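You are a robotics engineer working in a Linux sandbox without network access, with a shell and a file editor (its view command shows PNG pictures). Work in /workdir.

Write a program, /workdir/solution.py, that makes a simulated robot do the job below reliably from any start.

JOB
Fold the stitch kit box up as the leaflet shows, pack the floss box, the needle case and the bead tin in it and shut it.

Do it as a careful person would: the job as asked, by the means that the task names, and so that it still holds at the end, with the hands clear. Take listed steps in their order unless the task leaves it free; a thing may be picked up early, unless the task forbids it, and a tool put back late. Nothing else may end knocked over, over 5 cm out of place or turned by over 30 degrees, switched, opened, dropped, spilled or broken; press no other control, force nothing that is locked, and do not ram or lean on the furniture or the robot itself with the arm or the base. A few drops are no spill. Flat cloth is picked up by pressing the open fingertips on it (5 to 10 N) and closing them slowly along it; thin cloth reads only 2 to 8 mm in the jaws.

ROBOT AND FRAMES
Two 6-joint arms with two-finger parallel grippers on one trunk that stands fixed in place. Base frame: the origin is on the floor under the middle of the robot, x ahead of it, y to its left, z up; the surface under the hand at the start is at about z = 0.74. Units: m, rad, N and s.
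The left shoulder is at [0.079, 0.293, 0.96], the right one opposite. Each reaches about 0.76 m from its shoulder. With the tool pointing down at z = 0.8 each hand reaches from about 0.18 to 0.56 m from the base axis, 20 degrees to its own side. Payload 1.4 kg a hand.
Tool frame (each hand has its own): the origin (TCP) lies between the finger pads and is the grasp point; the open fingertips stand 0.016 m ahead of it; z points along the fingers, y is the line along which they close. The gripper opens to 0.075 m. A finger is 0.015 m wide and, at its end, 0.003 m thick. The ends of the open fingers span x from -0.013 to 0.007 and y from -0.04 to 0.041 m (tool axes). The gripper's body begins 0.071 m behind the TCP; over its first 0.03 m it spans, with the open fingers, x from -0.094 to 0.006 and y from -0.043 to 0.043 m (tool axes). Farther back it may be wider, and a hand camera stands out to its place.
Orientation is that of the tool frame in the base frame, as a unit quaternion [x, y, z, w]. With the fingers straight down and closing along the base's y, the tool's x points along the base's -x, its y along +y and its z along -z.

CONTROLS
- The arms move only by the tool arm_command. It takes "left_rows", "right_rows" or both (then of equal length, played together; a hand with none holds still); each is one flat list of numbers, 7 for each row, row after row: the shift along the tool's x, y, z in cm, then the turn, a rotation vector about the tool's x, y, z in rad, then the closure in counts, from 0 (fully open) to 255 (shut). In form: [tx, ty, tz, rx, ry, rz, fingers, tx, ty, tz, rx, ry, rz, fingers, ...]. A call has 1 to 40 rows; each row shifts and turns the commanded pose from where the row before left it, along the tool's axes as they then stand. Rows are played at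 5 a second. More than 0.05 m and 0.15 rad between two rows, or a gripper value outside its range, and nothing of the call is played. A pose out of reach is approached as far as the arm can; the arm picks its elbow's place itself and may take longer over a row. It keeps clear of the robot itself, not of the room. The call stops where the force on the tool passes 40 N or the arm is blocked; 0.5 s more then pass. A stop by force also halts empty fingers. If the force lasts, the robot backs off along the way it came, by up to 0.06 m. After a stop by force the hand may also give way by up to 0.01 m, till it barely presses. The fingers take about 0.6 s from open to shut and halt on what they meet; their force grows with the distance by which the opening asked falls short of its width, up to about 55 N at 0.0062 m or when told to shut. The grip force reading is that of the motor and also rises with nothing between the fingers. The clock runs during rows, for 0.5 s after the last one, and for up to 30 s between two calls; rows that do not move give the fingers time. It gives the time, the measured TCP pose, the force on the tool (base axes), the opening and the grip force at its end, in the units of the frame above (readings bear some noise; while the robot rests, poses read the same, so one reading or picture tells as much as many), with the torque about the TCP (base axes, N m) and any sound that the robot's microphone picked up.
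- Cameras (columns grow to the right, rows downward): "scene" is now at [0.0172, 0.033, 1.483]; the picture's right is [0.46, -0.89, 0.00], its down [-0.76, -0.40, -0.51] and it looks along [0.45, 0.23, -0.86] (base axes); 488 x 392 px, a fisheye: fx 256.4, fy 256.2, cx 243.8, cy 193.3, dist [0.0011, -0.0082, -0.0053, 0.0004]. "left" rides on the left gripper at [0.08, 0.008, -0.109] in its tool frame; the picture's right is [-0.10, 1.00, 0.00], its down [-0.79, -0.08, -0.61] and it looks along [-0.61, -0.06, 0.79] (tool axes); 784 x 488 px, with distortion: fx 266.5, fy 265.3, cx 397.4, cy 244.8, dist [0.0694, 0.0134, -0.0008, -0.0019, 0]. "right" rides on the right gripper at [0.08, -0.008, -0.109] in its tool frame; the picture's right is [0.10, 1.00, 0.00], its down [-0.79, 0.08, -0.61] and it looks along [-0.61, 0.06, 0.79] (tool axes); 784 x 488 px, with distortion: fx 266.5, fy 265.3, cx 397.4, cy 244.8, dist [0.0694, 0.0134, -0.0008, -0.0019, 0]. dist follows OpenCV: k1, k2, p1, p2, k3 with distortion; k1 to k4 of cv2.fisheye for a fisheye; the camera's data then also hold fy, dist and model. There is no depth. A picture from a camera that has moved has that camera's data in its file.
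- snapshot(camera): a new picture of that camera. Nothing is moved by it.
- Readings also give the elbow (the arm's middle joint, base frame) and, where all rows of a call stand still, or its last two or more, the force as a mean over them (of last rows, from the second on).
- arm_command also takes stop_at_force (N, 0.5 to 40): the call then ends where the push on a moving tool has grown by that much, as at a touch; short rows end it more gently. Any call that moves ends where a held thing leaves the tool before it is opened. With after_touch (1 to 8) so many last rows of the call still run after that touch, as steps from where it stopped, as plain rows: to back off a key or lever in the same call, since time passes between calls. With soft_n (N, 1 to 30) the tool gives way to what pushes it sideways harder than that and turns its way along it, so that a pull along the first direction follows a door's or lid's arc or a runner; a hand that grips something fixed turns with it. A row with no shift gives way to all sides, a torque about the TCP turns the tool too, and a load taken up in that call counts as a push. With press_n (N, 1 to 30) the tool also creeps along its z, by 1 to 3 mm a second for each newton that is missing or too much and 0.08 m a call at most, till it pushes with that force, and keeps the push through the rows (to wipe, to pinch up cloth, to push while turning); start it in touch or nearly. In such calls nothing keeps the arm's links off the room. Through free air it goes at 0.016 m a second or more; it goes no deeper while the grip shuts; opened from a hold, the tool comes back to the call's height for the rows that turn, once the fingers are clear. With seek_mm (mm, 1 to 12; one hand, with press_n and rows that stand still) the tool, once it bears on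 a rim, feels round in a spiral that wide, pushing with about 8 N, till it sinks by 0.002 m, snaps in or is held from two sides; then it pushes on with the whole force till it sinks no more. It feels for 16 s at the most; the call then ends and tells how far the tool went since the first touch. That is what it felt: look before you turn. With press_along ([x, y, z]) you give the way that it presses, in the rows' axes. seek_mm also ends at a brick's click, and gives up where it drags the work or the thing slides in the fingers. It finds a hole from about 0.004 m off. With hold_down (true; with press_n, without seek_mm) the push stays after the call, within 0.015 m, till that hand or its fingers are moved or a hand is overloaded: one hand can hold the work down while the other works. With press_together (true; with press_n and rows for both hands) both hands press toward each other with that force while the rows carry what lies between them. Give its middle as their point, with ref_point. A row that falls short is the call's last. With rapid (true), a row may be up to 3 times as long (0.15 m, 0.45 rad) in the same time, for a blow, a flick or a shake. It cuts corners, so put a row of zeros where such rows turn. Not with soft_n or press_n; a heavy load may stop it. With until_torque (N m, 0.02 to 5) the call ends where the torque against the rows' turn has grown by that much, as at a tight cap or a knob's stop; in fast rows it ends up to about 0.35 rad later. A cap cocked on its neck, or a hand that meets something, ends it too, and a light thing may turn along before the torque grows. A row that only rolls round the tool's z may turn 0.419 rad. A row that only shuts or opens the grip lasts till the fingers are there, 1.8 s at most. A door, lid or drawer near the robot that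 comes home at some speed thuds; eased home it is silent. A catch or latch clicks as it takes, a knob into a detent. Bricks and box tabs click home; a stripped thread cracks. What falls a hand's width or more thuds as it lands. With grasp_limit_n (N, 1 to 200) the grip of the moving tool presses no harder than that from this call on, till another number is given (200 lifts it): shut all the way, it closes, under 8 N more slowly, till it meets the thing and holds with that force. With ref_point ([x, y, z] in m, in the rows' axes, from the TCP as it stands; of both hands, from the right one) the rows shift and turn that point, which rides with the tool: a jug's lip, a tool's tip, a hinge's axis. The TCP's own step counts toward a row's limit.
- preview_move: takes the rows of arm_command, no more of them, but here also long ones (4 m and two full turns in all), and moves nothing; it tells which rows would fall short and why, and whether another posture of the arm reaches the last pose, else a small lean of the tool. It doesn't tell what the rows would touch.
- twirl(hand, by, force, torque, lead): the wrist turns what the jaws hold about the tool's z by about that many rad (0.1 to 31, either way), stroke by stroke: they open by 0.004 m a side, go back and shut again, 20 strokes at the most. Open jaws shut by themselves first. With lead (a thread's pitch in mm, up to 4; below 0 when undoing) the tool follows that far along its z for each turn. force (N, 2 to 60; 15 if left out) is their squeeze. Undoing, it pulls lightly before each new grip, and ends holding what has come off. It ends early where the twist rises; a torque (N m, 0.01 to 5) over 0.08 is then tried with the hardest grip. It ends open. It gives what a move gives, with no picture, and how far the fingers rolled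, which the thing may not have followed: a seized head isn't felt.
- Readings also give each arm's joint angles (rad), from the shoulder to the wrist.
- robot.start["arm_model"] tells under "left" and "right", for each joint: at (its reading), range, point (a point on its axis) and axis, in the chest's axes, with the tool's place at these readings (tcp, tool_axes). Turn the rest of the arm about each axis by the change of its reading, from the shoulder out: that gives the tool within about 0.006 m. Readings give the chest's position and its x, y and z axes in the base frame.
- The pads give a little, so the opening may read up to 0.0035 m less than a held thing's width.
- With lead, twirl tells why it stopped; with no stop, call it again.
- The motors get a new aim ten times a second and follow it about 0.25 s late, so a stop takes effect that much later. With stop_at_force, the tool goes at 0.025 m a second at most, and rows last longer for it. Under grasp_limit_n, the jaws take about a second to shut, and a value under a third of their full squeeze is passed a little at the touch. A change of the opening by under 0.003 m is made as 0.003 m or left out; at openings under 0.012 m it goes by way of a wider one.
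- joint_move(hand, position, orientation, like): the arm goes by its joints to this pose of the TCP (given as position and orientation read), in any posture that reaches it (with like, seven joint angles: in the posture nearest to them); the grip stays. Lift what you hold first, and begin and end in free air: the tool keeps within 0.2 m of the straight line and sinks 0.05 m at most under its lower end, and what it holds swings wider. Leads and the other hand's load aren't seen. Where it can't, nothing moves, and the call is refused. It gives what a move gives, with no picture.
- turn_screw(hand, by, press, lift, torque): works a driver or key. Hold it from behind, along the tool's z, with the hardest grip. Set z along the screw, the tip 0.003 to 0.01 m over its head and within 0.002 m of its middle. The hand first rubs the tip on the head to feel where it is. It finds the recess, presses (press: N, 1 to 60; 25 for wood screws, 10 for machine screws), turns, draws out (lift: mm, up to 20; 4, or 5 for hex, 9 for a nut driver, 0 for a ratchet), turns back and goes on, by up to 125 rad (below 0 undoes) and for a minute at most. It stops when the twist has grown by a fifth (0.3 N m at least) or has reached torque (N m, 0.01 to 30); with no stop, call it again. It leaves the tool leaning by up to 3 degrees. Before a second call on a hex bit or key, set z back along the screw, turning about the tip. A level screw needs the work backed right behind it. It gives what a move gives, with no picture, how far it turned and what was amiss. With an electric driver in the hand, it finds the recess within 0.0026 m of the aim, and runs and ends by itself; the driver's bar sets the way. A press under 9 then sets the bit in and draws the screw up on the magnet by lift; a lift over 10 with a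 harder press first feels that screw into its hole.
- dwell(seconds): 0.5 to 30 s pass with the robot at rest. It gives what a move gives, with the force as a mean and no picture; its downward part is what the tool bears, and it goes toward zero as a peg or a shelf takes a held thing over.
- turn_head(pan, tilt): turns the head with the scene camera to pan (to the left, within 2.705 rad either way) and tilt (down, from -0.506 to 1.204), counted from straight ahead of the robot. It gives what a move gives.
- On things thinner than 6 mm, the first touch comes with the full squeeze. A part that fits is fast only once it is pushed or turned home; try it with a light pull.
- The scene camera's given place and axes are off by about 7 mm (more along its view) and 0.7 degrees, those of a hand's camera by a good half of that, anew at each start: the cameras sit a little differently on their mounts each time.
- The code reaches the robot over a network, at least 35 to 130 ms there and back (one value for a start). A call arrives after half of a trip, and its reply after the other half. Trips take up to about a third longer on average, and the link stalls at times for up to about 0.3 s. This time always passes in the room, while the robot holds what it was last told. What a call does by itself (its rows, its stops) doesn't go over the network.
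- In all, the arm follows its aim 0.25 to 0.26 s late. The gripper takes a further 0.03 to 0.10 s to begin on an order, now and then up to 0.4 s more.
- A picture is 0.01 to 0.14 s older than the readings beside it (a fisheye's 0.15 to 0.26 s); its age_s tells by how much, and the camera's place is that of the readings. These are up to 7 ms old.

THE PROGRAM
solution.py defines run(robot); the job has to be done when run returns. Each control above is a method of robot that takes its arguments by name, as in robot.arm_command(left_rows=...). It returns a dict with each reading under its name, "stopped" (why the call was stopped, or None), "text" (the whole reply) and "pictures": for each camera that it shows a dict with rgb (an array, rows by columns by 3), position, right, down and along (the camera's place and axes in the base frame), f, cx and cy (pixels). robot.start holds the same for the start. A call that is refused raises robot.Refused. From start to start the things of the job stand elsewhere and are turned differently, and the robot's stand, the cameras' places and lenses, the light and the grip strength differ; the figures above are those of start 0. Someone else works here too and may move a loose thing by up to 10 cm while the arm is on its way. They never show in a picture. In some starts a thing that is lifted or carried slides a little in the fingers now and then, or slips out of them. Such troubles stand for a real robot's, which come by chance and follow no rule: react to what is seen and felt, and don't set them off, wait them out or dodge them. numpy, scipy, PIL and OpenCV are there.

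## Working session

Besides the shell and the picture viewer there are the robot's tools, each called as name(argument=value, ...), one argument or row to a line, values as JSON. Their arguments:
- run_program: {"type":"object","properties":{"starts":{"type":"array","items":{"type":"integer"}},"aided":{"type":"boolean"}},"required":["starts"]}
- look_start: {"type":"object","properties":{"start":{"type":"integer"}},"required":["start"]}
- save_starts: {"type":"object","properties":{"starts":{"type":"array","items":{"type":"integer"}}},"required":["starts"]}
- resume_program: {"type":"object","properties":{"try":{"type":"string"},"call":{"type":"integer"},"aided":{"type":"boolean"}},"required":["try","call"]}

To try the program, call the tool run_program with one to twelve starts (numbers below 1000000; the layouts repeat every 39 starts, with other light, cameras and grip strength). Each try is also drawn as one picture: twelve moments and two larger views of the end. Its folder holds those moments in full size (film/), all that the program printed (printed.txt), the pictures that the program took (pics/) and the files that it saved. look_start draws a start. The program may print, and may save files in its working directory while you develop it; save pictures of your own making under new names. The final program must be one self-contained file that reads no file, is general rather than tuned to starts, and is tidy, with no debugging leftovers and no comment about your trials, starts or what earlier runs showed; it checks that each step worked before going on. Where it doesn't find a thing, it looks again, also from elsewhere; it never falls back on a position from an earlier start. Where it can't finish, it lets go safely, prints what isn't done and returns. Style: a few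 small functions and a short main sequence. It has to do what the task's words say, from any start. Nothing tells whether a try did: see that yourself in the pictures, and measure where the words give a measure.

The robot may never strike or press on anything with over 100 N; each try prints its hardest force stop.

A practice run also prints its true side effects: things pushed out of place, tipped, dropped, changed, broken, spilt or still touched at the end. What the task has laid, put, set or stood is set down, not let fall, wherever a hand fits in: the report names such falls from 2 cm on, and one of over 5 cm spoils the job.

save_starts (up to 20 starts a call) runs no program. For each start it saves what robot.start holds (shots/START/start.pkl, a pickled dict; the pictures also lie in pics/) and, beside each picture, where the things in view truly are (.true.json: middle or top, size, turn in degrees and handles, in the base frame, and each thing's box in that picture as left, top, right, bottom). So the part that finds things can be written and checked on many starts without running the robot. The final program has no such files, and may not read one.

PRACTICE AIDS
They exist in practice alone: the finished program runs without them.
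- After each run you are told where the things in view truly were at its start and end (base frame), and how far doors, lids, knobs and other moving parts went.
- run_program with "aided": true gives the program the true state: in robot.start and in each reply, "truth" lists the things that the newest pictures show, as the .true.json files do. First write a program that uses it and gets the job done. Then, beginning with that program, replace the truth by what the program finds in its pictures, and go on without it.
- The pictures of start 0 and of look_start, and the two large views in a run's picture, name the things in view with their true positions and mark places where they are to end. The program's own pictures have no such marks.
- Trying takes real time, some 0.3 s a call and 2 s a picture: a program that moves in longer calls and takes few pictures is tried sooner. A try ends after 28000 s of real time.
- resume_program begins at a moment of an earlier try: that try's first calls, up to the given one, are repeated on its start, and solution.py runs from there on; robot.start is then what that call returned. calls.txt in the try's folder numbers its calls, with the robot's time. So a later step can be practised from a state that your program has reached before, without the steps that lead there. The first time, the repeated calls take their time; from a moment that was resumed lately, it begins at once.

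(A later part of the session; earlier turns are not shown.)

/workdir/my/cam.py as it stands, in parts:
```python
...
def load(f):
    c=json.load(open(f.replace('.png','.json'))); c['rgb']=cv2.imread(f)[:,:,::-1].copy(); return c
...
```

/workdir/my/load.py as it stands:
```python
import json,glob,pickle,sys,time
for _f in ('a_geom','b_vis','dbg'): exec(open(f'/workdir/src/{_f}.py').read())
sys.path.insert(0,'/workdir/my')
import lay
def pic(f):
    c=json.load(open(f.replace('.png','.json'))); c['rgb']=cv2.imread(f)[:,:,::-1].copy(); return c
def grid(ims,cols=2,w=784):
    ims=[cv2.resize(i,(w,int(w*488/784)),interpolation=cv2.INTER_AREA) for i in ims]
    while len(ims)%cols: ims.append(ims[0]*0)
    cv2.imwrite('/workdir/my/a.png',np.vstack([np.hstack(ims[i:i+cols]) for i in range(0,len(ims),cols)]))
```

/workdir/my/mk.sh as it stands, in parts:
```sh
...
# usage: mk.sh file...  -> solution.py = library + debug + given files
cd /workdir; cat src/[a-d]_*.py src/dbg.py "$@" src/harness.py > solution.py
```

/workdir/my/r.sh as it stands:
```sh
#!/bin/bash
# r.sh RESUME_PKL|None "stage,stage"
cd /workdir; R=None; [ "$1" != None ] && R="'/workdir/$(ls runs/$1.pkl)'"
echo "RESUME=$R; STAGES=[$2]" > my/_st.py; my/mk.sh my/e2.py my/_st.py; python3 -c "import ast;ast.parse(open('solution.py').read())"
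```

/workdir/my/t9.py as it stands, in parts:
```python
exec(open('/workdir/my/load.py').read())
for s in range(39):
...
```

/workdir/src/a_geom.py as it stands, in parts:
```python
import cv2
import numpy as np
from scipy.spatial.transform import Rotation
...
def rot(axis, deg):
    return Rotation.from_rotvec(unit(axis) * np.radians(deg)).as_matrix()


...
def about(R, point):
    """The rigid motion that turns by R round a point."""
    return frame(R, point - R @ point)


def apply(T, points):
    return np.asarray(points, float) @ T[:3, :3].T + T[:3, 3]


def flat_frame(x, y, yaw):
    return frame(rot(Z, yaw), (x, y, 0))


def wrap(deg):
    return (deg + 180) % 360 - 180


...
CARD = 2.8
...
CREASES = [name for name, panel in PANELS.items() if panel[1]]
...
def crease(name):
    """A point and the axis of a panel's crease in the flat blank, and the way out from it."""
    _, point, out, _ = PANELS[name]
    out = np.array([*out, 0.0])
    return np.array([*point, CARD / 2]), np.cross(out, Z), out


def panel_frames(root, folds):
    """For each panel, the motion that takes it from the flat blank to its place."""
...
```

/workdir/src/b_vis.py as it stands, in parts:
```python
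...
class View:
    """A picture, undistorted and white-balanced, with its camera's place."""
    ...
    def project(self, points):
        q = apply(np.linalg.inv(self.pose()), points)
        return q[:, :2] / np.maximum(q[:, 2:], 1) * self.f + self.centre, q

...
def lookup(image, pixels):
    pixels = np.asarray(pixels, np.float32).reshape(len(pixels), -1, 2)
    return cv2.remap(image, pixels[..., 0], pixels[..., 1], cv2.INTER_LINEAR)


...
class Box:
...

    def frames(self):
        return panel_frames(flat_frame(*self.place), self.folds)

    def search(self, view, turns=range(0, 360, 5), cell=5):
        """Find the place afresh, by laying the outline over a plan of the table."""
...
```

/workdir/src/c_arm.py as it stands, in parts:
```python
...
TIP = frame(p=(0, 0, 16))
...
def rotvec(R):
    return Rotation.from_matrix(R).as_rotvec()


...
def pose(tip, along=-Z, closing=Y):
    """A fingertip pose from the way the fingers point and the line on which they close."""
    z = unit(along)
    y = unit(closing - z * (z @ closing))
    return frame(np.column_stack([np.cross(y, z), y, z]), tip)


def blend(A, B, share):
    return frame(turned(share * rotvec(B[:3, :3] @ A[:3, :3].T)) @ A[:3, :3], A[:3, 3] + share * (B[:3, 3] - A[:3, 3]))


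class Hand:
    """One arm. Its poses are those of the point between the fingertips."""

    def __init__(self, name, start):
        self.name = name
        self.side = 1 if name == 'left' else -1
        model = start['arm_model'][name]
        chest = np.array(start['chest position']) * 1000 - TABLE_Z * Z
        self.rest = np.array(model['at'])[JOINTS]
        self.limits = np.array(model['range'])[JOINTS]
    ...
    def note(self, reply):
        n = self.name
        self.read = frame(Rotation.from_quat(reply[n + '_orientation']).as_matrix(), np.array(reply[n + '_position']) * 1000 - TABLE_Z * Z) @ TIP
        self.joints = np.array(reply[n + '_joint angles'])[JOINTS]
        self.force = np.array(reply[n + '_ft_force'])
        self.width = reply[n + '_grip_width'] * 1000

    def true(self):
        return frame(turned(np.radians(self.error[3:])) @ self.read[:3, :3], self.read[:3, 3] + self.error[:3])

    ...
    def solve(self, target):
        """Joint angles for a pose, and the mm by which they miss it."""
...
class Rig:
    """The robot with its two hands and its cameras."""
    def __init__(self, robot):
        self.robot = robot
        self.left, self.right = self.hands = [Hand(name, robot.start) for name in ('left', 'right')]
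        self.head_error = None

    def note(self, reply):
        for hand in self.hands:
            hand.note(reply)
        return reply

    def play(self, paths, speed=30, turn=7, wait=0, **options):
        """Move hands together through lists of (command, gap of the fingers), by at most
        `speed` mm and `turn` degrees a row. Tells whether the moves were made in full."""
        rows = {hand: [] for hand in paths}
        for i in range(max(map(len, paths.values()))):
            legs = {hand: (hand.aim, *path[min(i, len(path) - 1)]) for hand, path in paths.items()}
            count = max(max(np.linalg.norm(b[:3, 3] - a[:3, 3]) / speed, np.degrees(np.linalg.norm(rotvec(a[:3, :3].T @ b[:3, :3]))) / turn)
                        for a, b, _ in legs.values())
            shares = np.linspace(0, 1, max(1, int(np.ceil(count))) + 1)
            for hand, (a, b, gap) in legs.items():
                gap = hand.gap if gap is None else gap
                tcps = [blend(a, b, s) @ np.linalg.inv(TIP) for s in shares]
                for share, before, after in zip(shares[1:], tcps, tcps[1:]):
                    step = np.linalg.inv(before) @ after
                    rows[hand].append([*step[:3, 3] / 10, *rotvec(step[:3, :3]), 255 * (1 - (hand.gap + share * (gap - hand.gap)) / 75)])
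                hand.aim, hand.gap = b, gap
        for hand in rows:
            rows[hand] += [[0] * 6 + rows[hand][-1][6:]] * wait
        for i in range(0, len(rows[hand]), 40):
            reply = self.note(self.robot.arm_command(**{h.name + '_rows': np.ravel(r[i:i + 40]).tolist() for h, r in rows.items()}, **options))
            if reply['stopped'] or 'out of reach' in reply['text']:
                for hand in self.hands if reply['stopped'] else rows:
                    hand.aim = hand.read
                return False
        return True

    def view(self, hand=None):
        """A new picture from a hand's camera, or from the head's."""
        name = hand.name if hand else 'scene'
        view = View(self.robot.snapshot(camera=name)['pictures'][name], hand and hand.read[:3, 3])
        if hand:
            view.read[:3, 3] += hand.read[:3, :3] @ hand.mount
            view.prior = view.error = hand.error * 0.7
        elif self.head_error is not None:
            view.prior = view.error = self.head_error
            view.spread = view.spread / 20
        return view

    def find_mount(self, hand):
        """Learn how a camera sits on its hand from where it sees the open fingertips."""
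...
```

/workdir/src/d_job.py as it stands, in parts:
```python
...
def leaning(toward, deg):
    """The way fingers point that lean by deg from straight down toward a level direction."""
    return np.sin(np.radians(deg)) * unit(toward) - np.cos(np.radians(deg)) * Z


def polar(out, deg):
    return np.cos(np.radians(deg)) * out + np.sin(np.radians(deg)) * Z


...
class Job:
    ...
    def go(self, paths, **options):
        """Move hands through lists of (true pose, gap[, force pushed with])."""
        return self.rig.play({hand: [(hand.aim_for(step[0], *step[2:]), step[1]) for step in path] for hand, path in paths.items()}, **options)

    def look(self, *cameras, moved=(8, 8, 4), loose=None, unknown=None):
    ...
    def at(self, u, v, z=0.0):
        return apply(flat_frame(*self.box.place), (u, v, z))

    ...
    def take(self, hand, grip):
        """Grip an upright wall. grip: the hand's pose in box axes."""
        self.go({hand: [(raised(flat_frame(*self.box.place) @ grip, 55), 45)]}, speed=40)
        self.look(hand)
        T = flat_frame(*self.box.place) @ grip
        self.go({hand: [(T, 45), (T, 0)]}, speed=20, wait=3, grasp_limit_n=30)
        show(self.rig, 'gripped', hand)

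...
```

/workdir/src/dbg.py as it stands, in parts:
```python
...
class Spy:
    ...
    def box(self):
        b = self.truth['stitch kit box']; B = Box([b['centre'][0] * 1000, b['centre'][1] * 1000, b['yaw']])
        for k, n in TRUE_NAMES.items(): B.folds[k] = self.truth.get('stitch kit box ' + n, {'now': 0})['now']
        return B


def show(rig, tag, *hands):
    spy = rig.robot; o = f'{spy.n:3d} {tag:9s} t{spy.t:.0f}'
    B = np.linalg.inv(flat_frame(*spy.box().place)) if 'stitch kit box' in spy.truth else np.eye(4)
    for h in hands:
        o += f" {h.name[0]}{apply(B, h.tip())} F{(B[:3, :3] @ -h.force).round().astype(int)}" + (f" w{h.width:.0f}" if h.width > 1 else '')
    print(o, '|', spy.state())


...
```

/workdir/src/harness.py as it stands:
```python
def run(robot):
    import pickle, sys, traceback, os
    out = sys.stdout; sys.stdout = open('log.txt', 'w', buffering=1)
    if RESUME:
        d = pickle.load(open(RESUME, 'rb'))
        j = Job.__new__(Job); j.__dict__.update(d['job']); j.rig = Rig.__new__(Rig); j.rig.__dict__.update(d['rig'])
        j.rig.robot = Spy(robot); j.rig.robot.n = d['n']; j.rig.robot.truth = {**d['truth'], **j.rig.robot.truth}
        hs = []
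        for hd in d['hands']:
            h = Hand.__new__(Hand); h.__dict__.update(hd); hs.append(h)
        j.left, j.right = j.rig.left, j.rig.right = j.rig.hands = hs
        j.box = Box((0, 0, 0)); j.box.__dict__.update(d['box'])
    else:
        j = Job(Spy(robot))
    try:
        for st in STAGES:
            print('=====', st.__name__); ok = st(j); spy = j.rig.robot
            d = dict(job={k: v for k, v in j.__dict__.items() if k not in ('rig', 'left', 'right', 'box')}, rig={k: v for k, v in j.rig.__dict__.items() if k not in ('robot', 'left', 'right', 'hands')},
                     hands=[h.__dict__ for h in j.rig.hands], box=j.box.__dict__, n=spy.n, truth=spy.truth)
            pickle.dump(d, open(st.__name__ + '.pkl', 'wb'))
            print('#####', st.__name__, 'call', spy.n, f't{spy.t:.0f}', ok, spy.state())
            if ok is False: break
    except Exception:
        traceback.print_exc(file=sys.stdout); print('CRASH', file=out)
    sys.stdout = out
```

resume_program(
  try="035_start19",
  call=100,
  aided=true,
)

```text
start 19: the program ran to its end; ended at 223 s after 21 calls; force stops 0; side effects: hw box is still touched; picture: runs/043_start19/film.png
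truly, at the start (base frame, m): stitch kit box middle [0.433, 0.048, 0.741], turned -1.0 degrees; floss box middle [0.342, -0.232, 0.75], turned 161.0 degrees; stitch kit box inside top [0.433, 0.05, 0.743], turned -1.0 degrees; needle case middle [0.529, -0.203, 0.748], turned -123.0 degrees; bead tin middle [0.316, -0.334, 0.749], turned -19.0 degrees; stitch kit box left side middle [0.322, 0.049, 0.741], turned to 0.0 degrees (shut 90.0, open 0.0); stitch kit box left front ear middle [0.321, -0.049, 0.741], turned to -0.0 degrees (shut 90.0, open 0.0); stitch kit box left back ear middle [0.323, 0.144, 0.741], turned to 0.0 degrees (shut 90.0, open 0.0); stitch kit box front wall middle [0.432, -0.048, 0.741], turned to -0.0 degrees (shut 90.0, open 0.0); stitch kit box wall top middle [0.432, -0.075, 0.741], turned to -0.0 degrees (shut 90.0, open 0.0); stitch kit box back wall middle [0.434, 0.144, 0.741], turned to -0.0 degrees (shut 90.0, open 0.0); stitch kit box inner wall middle [0.432, -0.102, 0.741], turned to 0.0 degrees (shut 90.0, open 0.0); stitch kit box left lid wing middle [0.334, 0.238, 0.741], turned to 0.0 degrees (shut 90.0, open 0.0); stitch kit box lid middle [0.435, 0.234, 0.741], turned to 0.0 degrees (shut 90.0, open 0.0); stitch kit box right side middle [0.544, 0.047, 0.741], turned to 0.0 degrees (shut 90.0, open 0.0); stitch kit box right front ear middle [0.543, -0.051, 0.741], turned to -0.0 degrees (shut 90.0, open 0.0)
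truly, at the end (base frame, m): stitch kit box middle [0.388, 0.06, 0.741], turned 0.0 degrees; floss box middle [0.342, -0.232, 0.75], turned 161.0 degrees; stitch kit box inside top [0.388, 0.061, 0.743], turned 0.0 degrees; needle case middle [0.529, -0.203, 0.748], turned -123.0 degrees; stitch kit box wall top middle [0.387, -0.009, 0.79], turned to 80.5 degrees (shut 90.0, open 0.0); stitch kit box inner wall middle [0.387, -0.005, 0.767], turned to 98.6 degrees (shut 90.0, open 0.0); stitch kit box front wall middle [0.387, -0.012, 0.766], turned to 89.5 degrees (shut 90.0, open 0.0); stitch kit box back wall middle [0.388, 0.155, 0.741], turned to 0.1 degrees (shut 90.0, open 0.0); stitch kit box left front ear middle [0.33, -0.008, 0.765], turned to 89.6 degrees (shut 90.0, open 0.0); stitch kit box right front ear middle [0.444, -0.009, 0.765], turned to 89.6 degrees (shut 90.0, open 0.0); stitch kit box left side middle [0.301, 0.06, 0.766], turned to 90.6 degrees (shut 90.0, open 0.0); stitch kit box right side middle [0.474, 0.059, 0.766], turned to 90.3 degrees (shut 90.0, open 0.0); stitch kit box left back ear middle [0.287, 0.151, 0.766], turned to -33.5 degrees (shut 90.0, open 0.0); stitch kit box right back ear middle [0.492, 0.148, 0.765], turned to -39.5 degrees (shut 90.0, open 0.0); stitch kit box lid middle [0.389, 0.246, 0.742], turned to 0.1 degrees (shut 90.0, open 0.0); stitch kit box left lid wing middle [0.289, 0.249, 0.742], turned to 0.1 degrees (shut 90.0, open 0.0)
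truly, parts that move: stitch kit box left side turns from 90 (shut) to 0 (open) degrees: 0 at the start, 0 to 90.6 on the way, 90.6 at the end; stitch kit box left front ear turns from 90 (shut) to 0 (open) degrees: -0 at the start, -0 to 95.3 on the way, 89.6 at the end; stitch kit box left back ear turns from 90 (shut) to 0 (open) degrees: 0 at the start, -33.6 to 0 on the way, -33.5 at the end; stitch kit box front wall turns from 90 (shut) to 0 (open) degrees: -0 at the start, -0 to 90.7 on the way, 89.5 at the end; stitch kit box wall top turns from 90 (shut) to 0 (open) degrees: -0 at the start, -0 to 98.3 on the way, 80.5 at the end; stitch kit box back wall turns from 90 (shut) to 0 (open) degrees: -0 at the start, -0 to 0.3 on the way, 0.1 at the end; stitch kit box inner wall turns from 90 (shut) to 0 (open) degrees: 0 at the start, 0 to 109.3 on the way, 98.6 at the end; stitch kit box left lid wing turns from 90 (shut) to 0 (open) degrees: 0 at the start, 0 to 0.1 on the way, 0.1 at the end
```

```bash
cd /workdir; tail -n +8 runs/043_start19/log.txt
```

```text
   >>107 stopped in row 3 (right hand): the held thing left the tool; the commanded pose is now the measured one
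108 l0        t194 r[  0.5 -61.3   5.8] F[ -3   0 -10] w33 | box[387.  59.   1.] 0 t0 FW88.4 WT96.8 IW52.7 LS91 LFE90 LBE-34 RS90 RFE90 RBE-40
109 gap24     t197 r[  1.  -63.8   7.4] F[-2  2 -1] w26 | box[387.  59.   2.] 0 t0 FW88.7 WT96.3 IW62.8 LS91 LFE90 LBE-34 RS90 RFE90 RBE-40
   >>110 stopped in row 5 (right hand): the held thing left the tool; the commanded pose is now the measured one
110 gap14     t198 r[  0.1 -69.8   7.7] F[-3 -1  0] w13 | box[388.  60.   2.] 0 t0 FW89.5 WT70.2 IW104.6 LS91 LFE90 LBE-34 RS90 RFE90 RBE-40
111 gap14     t200 r[  0.1 -70.    8.3] F[2 1 0] w15 | box[388.  61.   1.] 0 t0 FW89.5 WT70.2 IW105.8 LS91 LFE90 LBE-34 RS90 RFE90 RBE-40
##### roll call 111 t200 None box[388.  61.   1.] 0 t0 FW89.5 WT70.2 IW105.8 LS91 LFE90 LBE-34 RS90 RFE90 RBE-40
===== hook
112 9 4 0     t205 r[  0.9 -83.5   9.7] F[ 1 -2  0] w28 l[-2.7 20.9  5.4] F[  1   1 -26] | box[388.  61.   1.] 0 t0 FW89.6 WT70.0 IW106.0 LS91 LFE90 LBE-34 RS90 RFE90 RBE-40
113 24 4 0    t206 r[  0.9 -83.4  15.3] F[-6 -9  4] w28 l[-2.7 20.8  5.5] F[  3   0 -26] | box[388.  61.   1.] 0 t0 FW89.6 WT70.0 IW106.0 LS91 LFE90 LBE-34 RS90 RFE90 RBE-40
114 24 10 0   t209 r[  0.6 -87.9  14.5] F[ 3 -6  4] w28 l[-4.8 22.5  4.4] F[ -1   3 -26] | box[388.  61.   1.] 0 t0 FW89.8 WT69.8 IW107.9 LS91 LFE90 LBE-34 RS90 RFE90 RBE-40
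115 24 16 0   t211 r[  0.8 -91.8  14.8] F[  3 -12   3] w29 l[-4.7 24.   4. ] F[  2   8 -25] | box[388.  60.   1.] 0 t0 FW89.9 WT70.8 IW109.3 LS91 LFE90 LBE-34 RS90 RFE90 RBE-40
116 20 16 8   t213 r[  0.6 -91.9  13.4] F[  0 -15  -6] w29 l[-4.6 23.8  4. ] F[  1   6 -26] | box[388.  60.   1.] 0 t0 FW89.7 WT76.0 IW104.3 LS91 LFE90 LBE-34 RS90 RFE90 RBE-40
   >>117 heard: click, click
117 16 16 14  t214 r[ -0.8 -93.2   6.9] F[  2 -16 -13] w29 l[-4.6 23.7  4. ] F[  1   6 -26] | box[388.  60.   1.] 0 t0 FW89.6 WT80.5 IW99.9 LS91 LFE90 LBE-34 RS90 RFE90 RBE-40
118 12 13 16  t216 r[ -1.2 -91.7   6.8] F[ -1 -11 -16] w29 l[-4.4 23.3  4.2] F[  1   6 -26] | box[388.  60.   1.] 0 t0 FW89.6 WT80.5 IW99.9 LS91 LFE90 LBE-34 RS90 RFE90 RBE-40
119 10 9 14   t218 r[  0.  -88.8   7.7] F[  2  -6 -16] w28 l[-4.  22.3  4.8] F[  2   4 -26] | box[388.  60.   1.] 0 t0 FW89.6 WT80.5 IW99.9 LS91 LFE90 LBE-34 RS90 RFE90 RBE-40
120 10 4 6    t221 r[  0.2 -86.5   8.6] F[ 4  2 -7] w28 l[-2.7 21.2  5.5] F[  1   0 -26] | box[388.  60.   1.] 0 t0 FW89.6 WT80.5 IW99.9 LS91 LFE90 LBE-34 RS90 RFE90 RBE-40
121 rel       t223 r[ -0.8 -69.4  63.8] F[1 1 0] w34 | box[388.  60.   1.] 0 t0 FW89.5 WT80.5 IW98.6 LS91 LFE90 LBE-34 RS90 RFE90 RBE-40
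##### hook call 121 t223 None box[388.  60.   1.] 0 t0 FW89.5 WT80.5 IW98.6 LS91 LFE90 LBE-34 RS90 RFE90 RBE-40
```

```bash
cd /workdir; cat my/kin.py my/lay.py; python3 - <<'E'
exec(open('my/load.py').read()); exec(open('src/c_arm.py').read())
st=pickle.load(open('shots/19/start.pkl','rb'))
h=Hand('left',st); v=View(st['pictures']['left'])
print(np.degrees(h.limits).round(), h.pivots.round(), h.axes.round(2))
# rectify onto the planes y=+-37.5 (tool axes, from the tip)
ims=[]
for y in(-37.5,37.5):
    xs=np.arange(-110,60,.25); zs=np.arange(-110,10,.25)
    P=np.array([(x,y,z) for z in zs for x in xs]); px=v.project(apply(h.read,P))[0].reshape(len(zs),-1,2)
    im=np.clip(np.sqrt(np.clip(lookup(v.rgb,px),0,1))*330,0,255).astype(np.uint8)[:,:,::-1].copy()
    for x in range(-100,60,20): cv2.line(im,(int((x+110)*4),0),(int((x+110)*4),480),(0,255,0),1); cv2.putText(im,str(x),(int((x+110)*4)+2,470),0,.4,(0,0,255))
    for z in range(-100,10,20): cv2.line(im,(0,int((z+110)*4)),(680,int((z+110)*4)),(0,255,0),1); cv2.putText(im,str(z),(2,int((z+110)*4)-2),0,.4,(0,0,255))
    ims.append(im)
f=sorted(glob.glob('runs/043_start19/film/*'));print(f)
cv2.imwrite('my/a.png',np.hstack(ims))
E
```

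```text
import numpy as np, pickle
from scipy.spatial.transform import Rotation as Rot
IDX=[0,1,3,4,5,6]
def rodr(a,t):
    K=np.array([[0,-a[2],a[1]],[a[2],0,-a[0]],[-a[1],a[0],0]]);return np.eye(3)+np.sin(t)*K+(1-np.cos(t))*K@K
class Arm:
    def __init__(s,m):
        s.at=np.array(m['at'])[IDX];s.lim=np.array(m['range'])[IDX];s.pt=np.array(m['point'])[IDX]+[0,0,0.96]
        s.ax=np.array(m['axis'])[IDX];s.ax/=np.linalg.norm(s.ax,axis=1)[:,None]
        s.T=np.eye(4);U,_,V=np.linalg.svd(np.array(m['tool_axes']).T);s.T[:3,:3]=U@V;s.T[:3,3]=np.array(m['tcp'])+[0,0,0.96]
    def fk(s,q):
        A=np.eye(4);P=[];X=[]
        for i in range(6):
            P.append(A[:3,:3]@s.pt[i]+A[:3,3]);X.append(A[:3,:3]@s.ax[i])
            D=np.eye(4);D[:3,:3]=rodr(s.ax[i],q[i]-s.at[i]);D[:3,3]=s.pt[i]-D[:3,:3]@s.pt[i];A=A@D
        T=A@s.T;P=np.array(P);X=np.array(X)
        return T,np.vstack([np.cross(X,T[:3,3]-P).T,X.T]),P
    def ik(s,T,q=None):
        q=np.array([0.5,0.9,1.1,0.6,1.57,0]) if q is None else q.copy()
        for i in range(40):
            A,J,_=s.fk(q);e=np.r_[T[:3,3]-A[:3,3],Rot.from_matrix(T[:3,:3]@A[:3,:3].T).as_rotvec()*0.2];J=J*np.array([1,1,1,.2,.2,.2])[:,None]
            if np.linalg.norm(e)<1e-4:break
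            d=J.T@np.linalg.solve(J@J.T+1e-4*np.eye(6),e);q=np.clip(q+d/max(1,abs(d).max()/0.4),s.lim[:,0],s.lim[:,1])
        return q,np.linalg.norm(e),np.minimum(q-s.lim[:,0],s.lim[:,1]-q).min()
d=pickle.load(open('/workdir/shots/0/start.pkl','rb'))
ARM={h:Arm(d['arm_model'][h]) for h in('left','right')}
import json,glob,numpy as np,pickle
EDGE=dict(zip(range(39),[190,230,228,226,212,328,266,192,230,194,314,282,224,184,220,274,226,228,234,180,232,188,272,232,276,230,226,318,184,202,226,280,228,226,228,222,272,290,222]))
def truth(s):
    T={}
    for f in glob.glob(f'/workdir/shots/{s}/pics/*.true.json'):
        d=json.load(open(f)); d=d if isinstance(d,list) else d.get('things',d)
        for t in d: T[t['name']]=t
    return T
if __name__=='__main__':
  for s in range(39):
    T=truth(s); b=T['stitch kit box']; c=np.array(b['centre'][:2]); a=np.radians(b['yaw']); R=np.array([[np.cos(a),-np.sin(a)],[np.sin(a),np.cos(a)]])
    o=f"{s:2d} e{EDGE[s]} box{(c*1000).round().astype(int)} {b['yaw']:5.0f} "
    for n in('floss box','needle case','bead tin','leaflet'):
        if n in T:
            p=np.array(T[n]['centre'][:2]); o+=f" {n[:1]}{(p*1000).round().astype(int)}"+(f"uv{((p-c)@R*1000).round().astype(int)}" if n!='leaflet' else f"{T[n].get('yaw',0):.0f}")
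    print(o)
[[-148.  173.]
 [ -88.  118.]
 [   2.  175.]
 [ -88.   88.]
 [   2.  178.]
 [-118.  118.]] [[ 60. 300. 179.]
 [ 74. 286. 220.]
 [139. 217. 466.]
 [314.  36. 453.]
 [341.   8. 379.]
 [314.  36. 344.]] [[ 0.   0.  -1. ]
 [ 0.7  0.7  0. ]
 [ 0.7  0.7  0. ]
 [ 0.7  0.7  0. ]
 [ 0.7 -0.7 -0. ]
 [-0.  -0.   1. ]]
['runs/043_start19/film/00_179s.png', 'runs/043_start19/film/01_179s.png', 'runs/043_start19/film/02_189s.png', 'runs/043_start19/film/03_189s.png', 'runs/043_start19/film/04_200s.png', 'runs/043_start19/film/05_200s.png', 'runs/043_start19/film/06_211s.png', 'runs/043_start19/film/07_211s.png', 'runs/043_start19/film/08_223s.png', 'runs/043_start19/film/09_223s.png', 'runs/043_start19/film/10_223s.png', 'runs/043_start19/film/11_223s.png']
```

View /workdir/my/a.png

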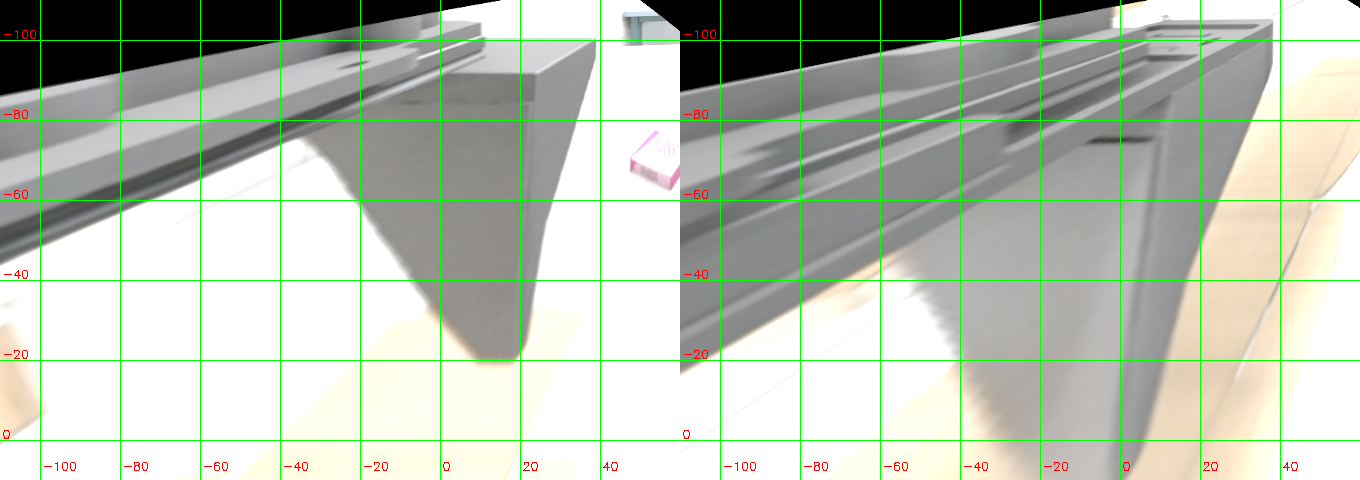

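View /workdir/runs/043_start19/film.png

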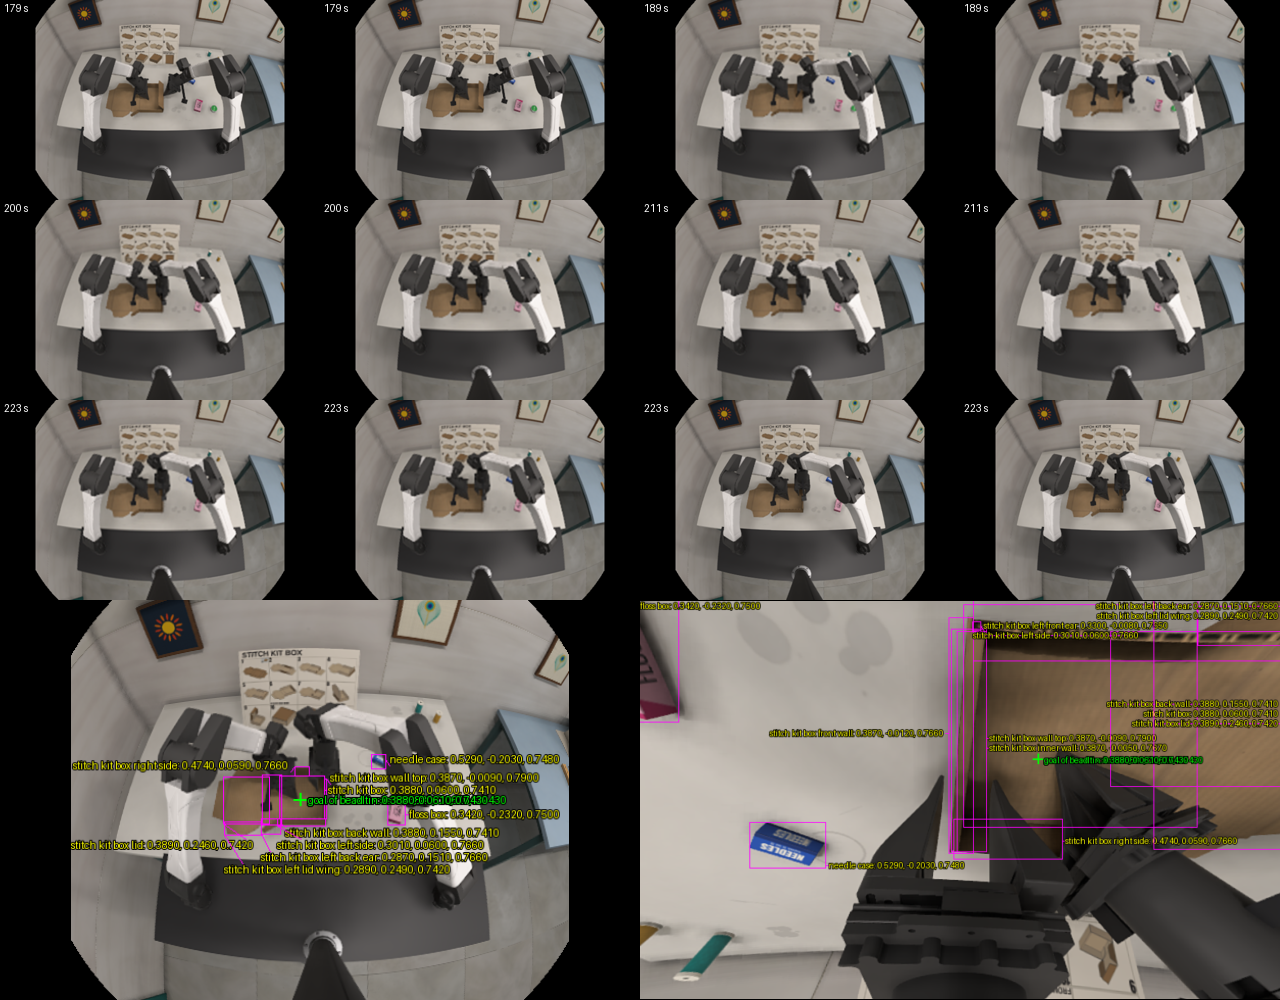

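```bash
cd /workdir; python3 - <<'E'
exec(open('my/load.py').read()); exec(open('src/c_arm.py').read())
st=pickle.load(open('shots/19/start.pkl','rb'))
class R:
    start=st
    def snapshot(s,camera): return st
rig=Rig(R()); h=rig.left; print(rig.find_mount(h),h.mount); v=rig.view(h)
ims=[]
def draw(P,n):
    px=v.project(apply(h.read,P))[0].reshape(n,-1,2)
    im=np.clip(np.sqrt(np.clip(lookup(v.rgb,px),0,1))*330,0,255).astype(np.uint8)[:,:,::-1].copy()
    for x in range(-80,80,20): cv2.line(im,(int((x+90)*4),0),(int((x+90)*4),480),(0,255,0),1); cv2.putText(im,str(x),(int((x+90)*4)+2,470),0,.4,(0,0,255))
    for z in range(-100,10,20): cv2.line(im,(0,int((z+110)*4)),(720,int((z+110)*4)),(0,255,0),1); cv2.putText(im,str(z),(2,int((z+110)*4)-2),0,.4,(0,0,255))
    ims.append(im)
xs=np.arange(-90,90,.25); zs=np.arange(-110,10,.25)
draw(np.array([(x,-37.5,z) for z in zs for x in xs]),len(zs))
draw(np.array([(6.5,x,z) for z in zs for x in xs]),len(zs))
cv2.imwrite('my/a.png',np.hstack(ims))
E
```

```text
True [-4.5  5.   7.3]
```

View /workdir/my/a.png

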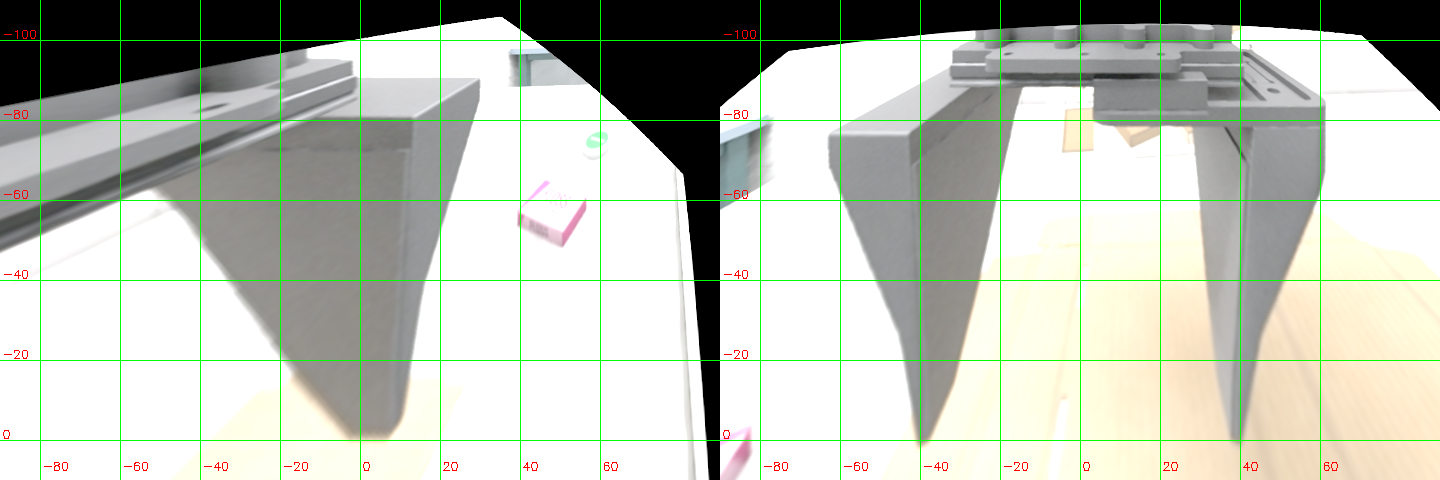

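```bash
cd /workdir; cat > my/scan1.py <<'E'
exec(open('my/load.py').read()); exec(open('src/c_arm.py').read())
st=pickle.load(open('shots/19/start.pkl','rb'))
L,R=Hand('left',st),Hand('right',st)
def margin(h,T):
    q,e=h.solve(T)
    m=np.degrees(np.minimum(q-h.limits[:,0],h.limits[:,1]-q))
    return (-e if e>1 else m.min()),m.argmin()
def on(place,name,G,**f):
    folds=dict.fromkeys(CREASES,0.0); folds.update(f.get('folds',{}))
    return panel_frames(flat_frame(*place),folds)[name]@G
def wing(place,s,bw,tilt):
    G=pose((s*110,214,1.4),rot(Z,-s*tilt)@-Y,-Z)
    return [on(place,('wing',s),G,folds={'back':bw,('wing',s):a}) for a in(0,50,100)]
def flap(place,u,steps):
    G=pose((u,266,1.4),-Y,-Z)
    return [on(place,'flap',G,folds={'back':b,'flap':a}) for b,a in steps]
def f(h,Ts): return ' '.join('%4.0f/%d'%margin(h,T) for T in Ts)
if __name__=='__main__':
  for yaw in(0,-15,-30):
    for x,y in((385,50),(385,0),(385,-40),(430,0),(430,-40)):
        p=(x,y,yaw)
        print(p,'far',f(L,wing(p,1,55,5)),'| near',f(L,wing(p,-1,55,25)),'| flap',f(L,flap(p,-35,((55,0),(35,60),(15,115),(15,130)))),'| R',f(R,[flat_frame(*p)@pose((-20,-68,22))]))
E
python3 my/scan1.py
```

```text
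(385, 50, 0) far    8/3   17/3   29/5 | near   19/2   31/2   10/5 | flap   27/3   33/3   34/3   21/3 | R   38/3
(385, 0, 0) far   13/3   20/3   36/3 | near   18/2   33/2   -3/5 | flap   34/3   32/3   25/3   10/3 | R   43/3
(385, -40, 0) far   16/3   21/3   38/3 | near   19/2   31/5  -30/5 | flap   39/3   30/3   19/3    2/3 | R   46/3
(430, 0, 0) far  -17/2  -11/3   29/3 | near   26/2   42/2    2/5 | flap   30/3   28/3   21/3    5/3 | R   36/3
(430, -40, 0) far  -17/3   -5/3   30/3 | near   27/2   36/5  -17/5 | flap   34/3   26/3   13/3  -29/3 | R   40/3
(385, 50, -15) far  -53/2  -78/3   14/5 | near   38/2   45/2   28/3 | flap   10/3   30/3   43/3   34/4 | R   41/3
(385, 0, -15) far  -44/3  -50/3   19/3 | near   35/2   45/2   20/5 | flap   16/3   28/3   34/3   24/3 | R   46/3
(385, -40, -15) far  -40/3  -25/2   20/3 | near   34/2   47/2   13/5 | flap   19/3   26/3   26/3   13/3 | R   49/3
(430, 0, -15) far  -65/2  -51/3    5/3 | near   45/2   53/3   22/5 | flap    7/3   22/3   29/3   19/3 | R   40/3
(430, -40, -15) far  -68/2  -48/3  -10/3 | near   45/2   55/3   16/5 | flap   11/3   19/3   20/3    7/3 | R   43/3
(385, 50, -30) far  -82/2  -89/3  -31/3 | near   42/3   43/3   21/3 | flap -121/3   24/3   49/4   33/4 | R   43/3
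(385, 0, -30) far  -80/2  -68/3  -58/3 | near   47/4   46/3   22/3 | flap  -72/3   21/3   43/3   33/4 | R   48/3
(385, -40, -30) far  -84/2  -58/3  -14/2 | near   48/4   48/3   21/3 | flap  -62/3   18/3   35/3   31/3 | R   51/3
(430, 0, -30) far -108/3  -78/3  -69/5 | near   47/4   42/3   16/3 | flap  -68/3   10/3   38/3   33/4 | R   42/3
(430, -40, -30) far -116/2  -83/3  -53/3 | near   48/4   44/3   15/3 | flap  -36/3    4/3   28/3   27/3 | R   45/3
```

```bash
cd /workdir; cat > my/scan2.py <<'E'
exec(open('my/scan1.py').read().split("if __name__")[0])
def wing(place,s,bw,tilt,angles):
    G=pose((s*111,218,1.4),rot(Z,-s*tilt)@-Y,-Z*s)
    return [on(place,('wing',s),G,folds={'back':bw,('wing',s):a}) for a in angles]
for s in(1,-1):
  res=[]
  for bw in(55,70,85):
   for yaw in(0,15,30,45):
    for x in(370,410,450):
      for y in(60,10,-40):
        p=(x,y,yaw)
        Ts=wing(p,s,bw,15,(15,60,110,160)); Ts[0]=wing(p,s,55,15,(15,))[0]
        m=[margin(L,T) for T in Ts]+[margin(R,flat_frame(*p)@pose((-20,-68,22)))]
        w=min(apply(T,(-38,0,-190))[0] for T in Ts)
        res.append((min(a for a,_ in m),p,bw,' '.join('%4.0f/%d'%a for a in m),w))
  res.sort(reverse=True)
  print(s)
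  for r in res[:14]: print('  %.0f'%r[0],*r[1:4],'wrist x %.0f'%r[4])
E
python3 my/scan2.py
```

```text
1
  35 (370, -40, 45) 55   47/2   52/3   54/2   35/2   40/3 wrist x 194
  33 (410, -40, 45) 55   57/2   49/3   54/3   39/2   33/3 wrist x 234
  32 (370, -40, 30) 55   45/3   42/3   54/3   32/2   43/3 wrist x 236
  29 (410, -40, 30) 55   40/3   38/3   52/3   29/5   36/3 wrist x 276
  28 (370, 10, 45) 70   48/2   28/3   33/3   50/3   34/3 wrist x 250
  28 (370, -40, 45) 70   47/2   28/3   30/3   47/3   40/3 wrist x 250
  26 (370, 60, 45) 70   48/3   28/3   35/3   42/2   26/3 wrist x 250
  26 (370, 10, 45) 55   48/2   49/3   47/2   26/2   34/3 wrist x 194
  26 (410, 10, 45) 55   53/3   47/3   55/2   31/2   26/3 wrist x 234
  26 (450, -40, 30) 55   33/3   32/3   49/3   26/5   28/3 wrist x 316
  25 (370, 10, 30) 55   39/3   40/3   53/2   25/2   38/3 wrist x 236
  24 (410, 10, 45) 70   53/3   24/3   31/3   46/5   26/3 wrist x 290
  23 (450, -40, 45) 55   55/3   45/3   52/3   45/2   23/3 wrist x 274
  22 (410, -40, 45) 70   57/2   22/3   27/3   47/3   33/3 wrist x 290
-1
  35 (410, -40, 30) 55   35/2   53/2   51/3   49/2   36/3 wrist x 127
  34 (370, -40, 30) 55   34/2   50/2   53/3   41/2   43/3 wrist x 87
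  33 (370, -40, 45) 55   55/2   49/3   55/3   33/2   40/3 wrist x 70
  33 (410, -40, 45) 55   55/2   50/3   54/3   40/2   33/3 wrist x 110
  30 (370, 10, 45) 70   43/2   30/3   33/3   48/3   34/3 wrist x 70
  29 (370, -40, 30) 70   34/2   32/3   29/3   42/3   43/3 wrist x 87
  28 (450, -40, 30) 55   37/2   57/3   49/3   57/3   28/3 wrist x 167
  27 (370, 10, 45) 55   43/2   51/3   46/2   27/2   34/3 wrist x 70
  26 (370, 60, 45) 70   32/2   34/3   35/3   46/3   26/3 wrist x 70
  26 (410, -40, 30) 70   35/2   31/3   26/3   38/3   36/3 wrist x 127
  26 (410, 10, 45) 70   42/2   29/3   31/3   46/3   26/3 wrist x 110
  26 (410, 10, 45) 55   42/2   53/3   52/2   35/2   26/3 wrist x 110
  25 (370, -40, 45) 70   55/2   25/3   30/3   49/3   40/3 wrist x 70
  25 (410, 10, 30) 70   25/2   35/3   29/3   37/3   31/3 wrist x 127
```

```bash
cd /workdir; python3 - <<'E'
s=open('src/c_arm.py').read()
a=s.index("    def play(self, paths")
b=s.index("    def view(self, hand=None):")
s=s[:a]+'''    def play(self, paths, speed=30, turn=7, wait=0, **options):
        """Move hands together through lists of (command, gap of the fingers), by at most
        `speed` mm and `turn` degrees a row. Tells whether the moves were made in full."""
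        state = {hand: (hand.aim, hand.gap) for hand in self.hands}
        plan = []
        for i in range(max(map(len, paths.values()))):
            goal = {**state, **{hand: path[min(i, len(path) - 1)] for hand, path in paths.items()}}
            plan += between(state, goal, speed, turn)
            state = goal
        plan += [state] * wait
        moving, restarts = list(paths), 0
        while plan:
            rows = {hand.name + '_rows': hand.rows([row[hand] for row in plan[:40]]) for hand in moving}
            reply = self.note(self.robot.arm_command(**rows, **options))
            self.heard += re.findall(r'click|thud|crack', ''.join(re.findall(r'heard:.*', reply['text'])))
            if not reply['stopped'] and 'out of reach' not in reply['text']:
                plan = plan[40:]
                continue
            for hand in self.hands if reply['stopped'] else moving:
                hand.aim = hand.read
            if 'left the tool' not in str(reply['stopped']) or restarts > 3:
                return False
            done = int(re.search(r'row (\\d+)', reply['text'])[1]) - 1
            plan = between({hand: (hand.aim, plan[done][hand][1]) for hand in self.hands}, plan[done], 15, turn) + plan[done + 1:]
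            moving, restarts = self.hands, restarts + 1
        return True

'''+s[b:]
s=s.replace('''class Hand:
''','''def between(start, goal, speed, turn):
    """Even steps from one state to another; a state gives each hand's (command, gap)."""
    legs = [(hand, *start[hand], *goal[hand]) for hand in goal]
    count = max(max(np.linalg.norm(B[:3, 3] - A[:3, 3]) / speed, np.degrees(np.linalg.norm(rotvec(A[:3, :3].T @ B[:3, :3]))) / turn)
                for _, A, _, B, _ in legs)
    return [{hand: (blend(A, B, share), a + share * (b - a)) for hand, A, a, B, b in legs}
            for share in np.linspace(0, 1, max(1, int(np.ceil(count))) + 1)[1:]]


class Hand:
''')
s=s.replace('''    def true(self):
''','''    def rows(self, steps):
        """The rows that take the command through these (pose, gap) steps."""
        rows = []
        for T, self.gap in steps:
            step = TIP @ np.linalg.inv(self.aim) @ T @ np.linalg.inv(TIP)
            rows += [*step[:3, 3] / 10, *rotvec(step[:3, :3]), np.clip(255 * (1 - self.gap / 75), 0, 255)]
            self.aim = T
        return [float(value) for value in rows]

    def true(self):
''')
s=s.replace("        self.head_error = None\n","        self.head_error = None\n        self.heard = []\n")
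open('src/c_arm.py','w').write(s)
s=open('src/a_geom.py').read()
s=s.replace("import cv2\n","import re\n\nimport cv2\n")
open('src/a_geom.py','w').write(s)
s=open('src/harness.py').read()
s=s.replace("j.rig.__dict__.update(d['rig'])","j.rig.heard = []; j.rig.__dict__.update(d['rig'])")
open('src/harness.py','w').write(s)
s=open('src/b_vis.py').read()
s=s.replace('''    def frames(self):
        return panel_frames(flat_frame(*self.place), self.folds)
''','''    def frames(self, folds=None):
        return panel_frames(flat_frame(*self.place), {**self.folds, **(folds or {})})
''')
open('src/b_vis.py','w').write(s)
s=open('src/d_job.py').read()
s+='''
    def shift(self, hand, goal):
        """Slide the gripped box to a place."""
        start, grip = self.box.place, np.linalg.inv(flat_frame(*self.box.place)) @ self.held
        way = np.array([*(goal[:2] - start[:2]), wrap(goal[2] - start[2])])
        path = [flat_frame(*start + s * way) @ grip for s in np.linspace(0, 1, 2 + int(abs(way[2]) / 15))[1:]]
        self.go({hand: [(T, 0) for T in path] + [(path[-1], 0, -4 * Z)]}, speed=20)
        self.box.place, self.held = start + way, path[-1]
        show(self.rig, 'shifted', hand)

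    def raise_back(self, hand, holder):
        """Tip the box forward to get a finger under the lid, then swing the back wall up."""
        hinge, out = self.hinge('back')

        def finger(radius, angle, lean=55):
            return pose(hinge + radius * polar(out, angle), leaning(-out, lean), out), 0

        tipped = about(rot(np.cross(out, Z), 10), self.at(0, -73)) @ self.held
        self.go({hand: [finger(270, 25), finger(245, 4)], holder: [(tipped, 0, -2 * Z)]}); show(self.rig, 'tipped', hand, holder)
        self.rig.view(hand)
        self.go({hand: [finger(195, 5)]}); show(self.rig, 'under', hand, holder)
        self.go({hand: [finger(195, 12)], holder: [(self.held, 0, -6 * Z)]}); show(self.rig, 'level', hand, holder)
        self.go({hand: [finger(195, a) for a in (25, 40)]}, speed=20); show(self.rig, '40', hand, holder)
        self.go({hand: [finger(195, a, 55 - (a - 40) / 4) for a in (55, 70, 85, 96)]}, speed=20, wait=8); show(self.rig, '96', hand, holder)
        self.go({hand: [finger(195, a, 55 - (a - 40) / 4) for a in (80, 60, 40)] + [finger(260, 45)]}); show(self.rig, 'off', hand, holder)
        self.box.folds['back'] = 53

    def fold_wing(self, hand, s, angle=160):
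        """Grip a wing from the lid's end and twist it in round its crease."""
        name = 'wing', s

        def grip(turn, gap, back=0):
            return self.box.frames({name: turn})[name] @ pose((s * 111, 217 + back, CARD / 2), rot(Z, -s * 12) @ -Y, -s * Z), gap

        first = 0 if s > 0 else 15
        self.go({hand: [grip(first, 50, 60)]}); show(self.rig, 'above', hand)
        self.look(hand, loose={'back': 10})
        self.go({hand: [grip(first, 50, 40), grip(first, 50), grip(first, 0)]}, speed=15, wait=5, grasp_limit_n=30); show(self.rig, 'grip', hand, self.right)
        for turns in ((30, 45, 60), (75, 90, 105, 120), (135, 145), (angle,)):
            self.go({hand: [grip(a, 0) for a in turns]}, speed=10, turn=6); show(self.rig, f'tw{turns[-1]}', hand, self.right)
        self.rig.note(self.rig.robot.dwell(seconds=3)); show(self.rig, 'dwelt', hand)
        self.go({hand: [grip(a, 0) for a in (140, 120, 100, 90)] + [grip(90, 25)] * 3 + [grip(90, 25, 75)]}, speed=20); show(self.rig, 'off', hand, self.right)
        self.box.folds[name] = 90

    def fold_flap(self, hand, angle=125):
        """Grip the flap and turn it in round its crease while the lid goes down."""
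        def grip(back, turn, gap, off=0):
            return self.box.frames({'back': back, 'flap': turn})['flap'] @ pose((-30, 267 + off, CARD / 2), -Y, -Z), gap

        self.go({hand: [grip(self.box.folds['back'], 0, 50, 55)]}); show(self.rig, 'above', hand)
        self.look(hand, loose={'back': 10})
        back = self.box.folds['back']
        self.go({hand: [grip(back, 0, 50, 40), grip(back, 0, 50), grip(back, 0, 0)]}, speed=15, wait=5, grasp_limit_n=30); show(self.rig, 'grip', hand, self.right)
        for shares in ((.1, .2, .3), (.4, .5, .6), (.7, .8), (.9, 1)):
            self.go({hand: [grip(back + k * (18 - back), k * angle, 0) for k in shares]}, speed=10, turn=6); show(self.rig, f'tw{shares[-1]}', hand, self.right)
        self.rig.note(self.rig.robot.dwell(seconds=2)); show(self.rig, 'dwelt', hand)
        self.go({hand: [grip(b, a, 0) for b, a in ((24, 105), (32, 88), (42, 72))] + [grip(42, 72, 40)] * 3 + [grip(42, 72, 40, 60)]}, speed=20); show(self.rig, 'off', hand, self.right)
        self.box.folds.update(back=45, flap=72)
'''
s=s.replace('''        T = flat_frame(*self.box.place) @ grip
        self.go({hand: [(T, 45), (T, 0)]}''','''        self.held = T = flat_frame(*self.box.place) @ grip
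        self.go({hand: [(T, 45), (T, 0)]}''')
open('src/d_job.py','w').write(s)
E
cat >> my/e2.py <<'E'
def back(j):
    L,R=j.left,j.right
    j.take(R,pose((-20,-68,18)))
    j.shift(R,np.array([385,10,0.]))
    j.raise_back(L,R)
def wing1(j):
    j.shift(j.right,np.array([410,-30,30.])); j.fold_wing(j.left,1)
def wing2(j):
    j.shift(j.right,np.array([450,-35,27.])); j.fold_wing(j.left,-1)
def flap(j):
    j.go({j.left:[(pose((380,250,260),leaning(-Y,30)),50)]})
    j.shift(j.right,np.array([385,45,0.])); j.fold_flap(j.left)
E
my/r.sh 040_start19/seat3 back,wing1,wing2,flap; cat my/mk.sh
```

```text
#!/bin/bash
# usage: mk.sh file...  -> solution.py = library + debug + given files
cd /workdir; cat src/[a-d]_*.py src/dbg.py "$@" src/harness.py > solution.py
```

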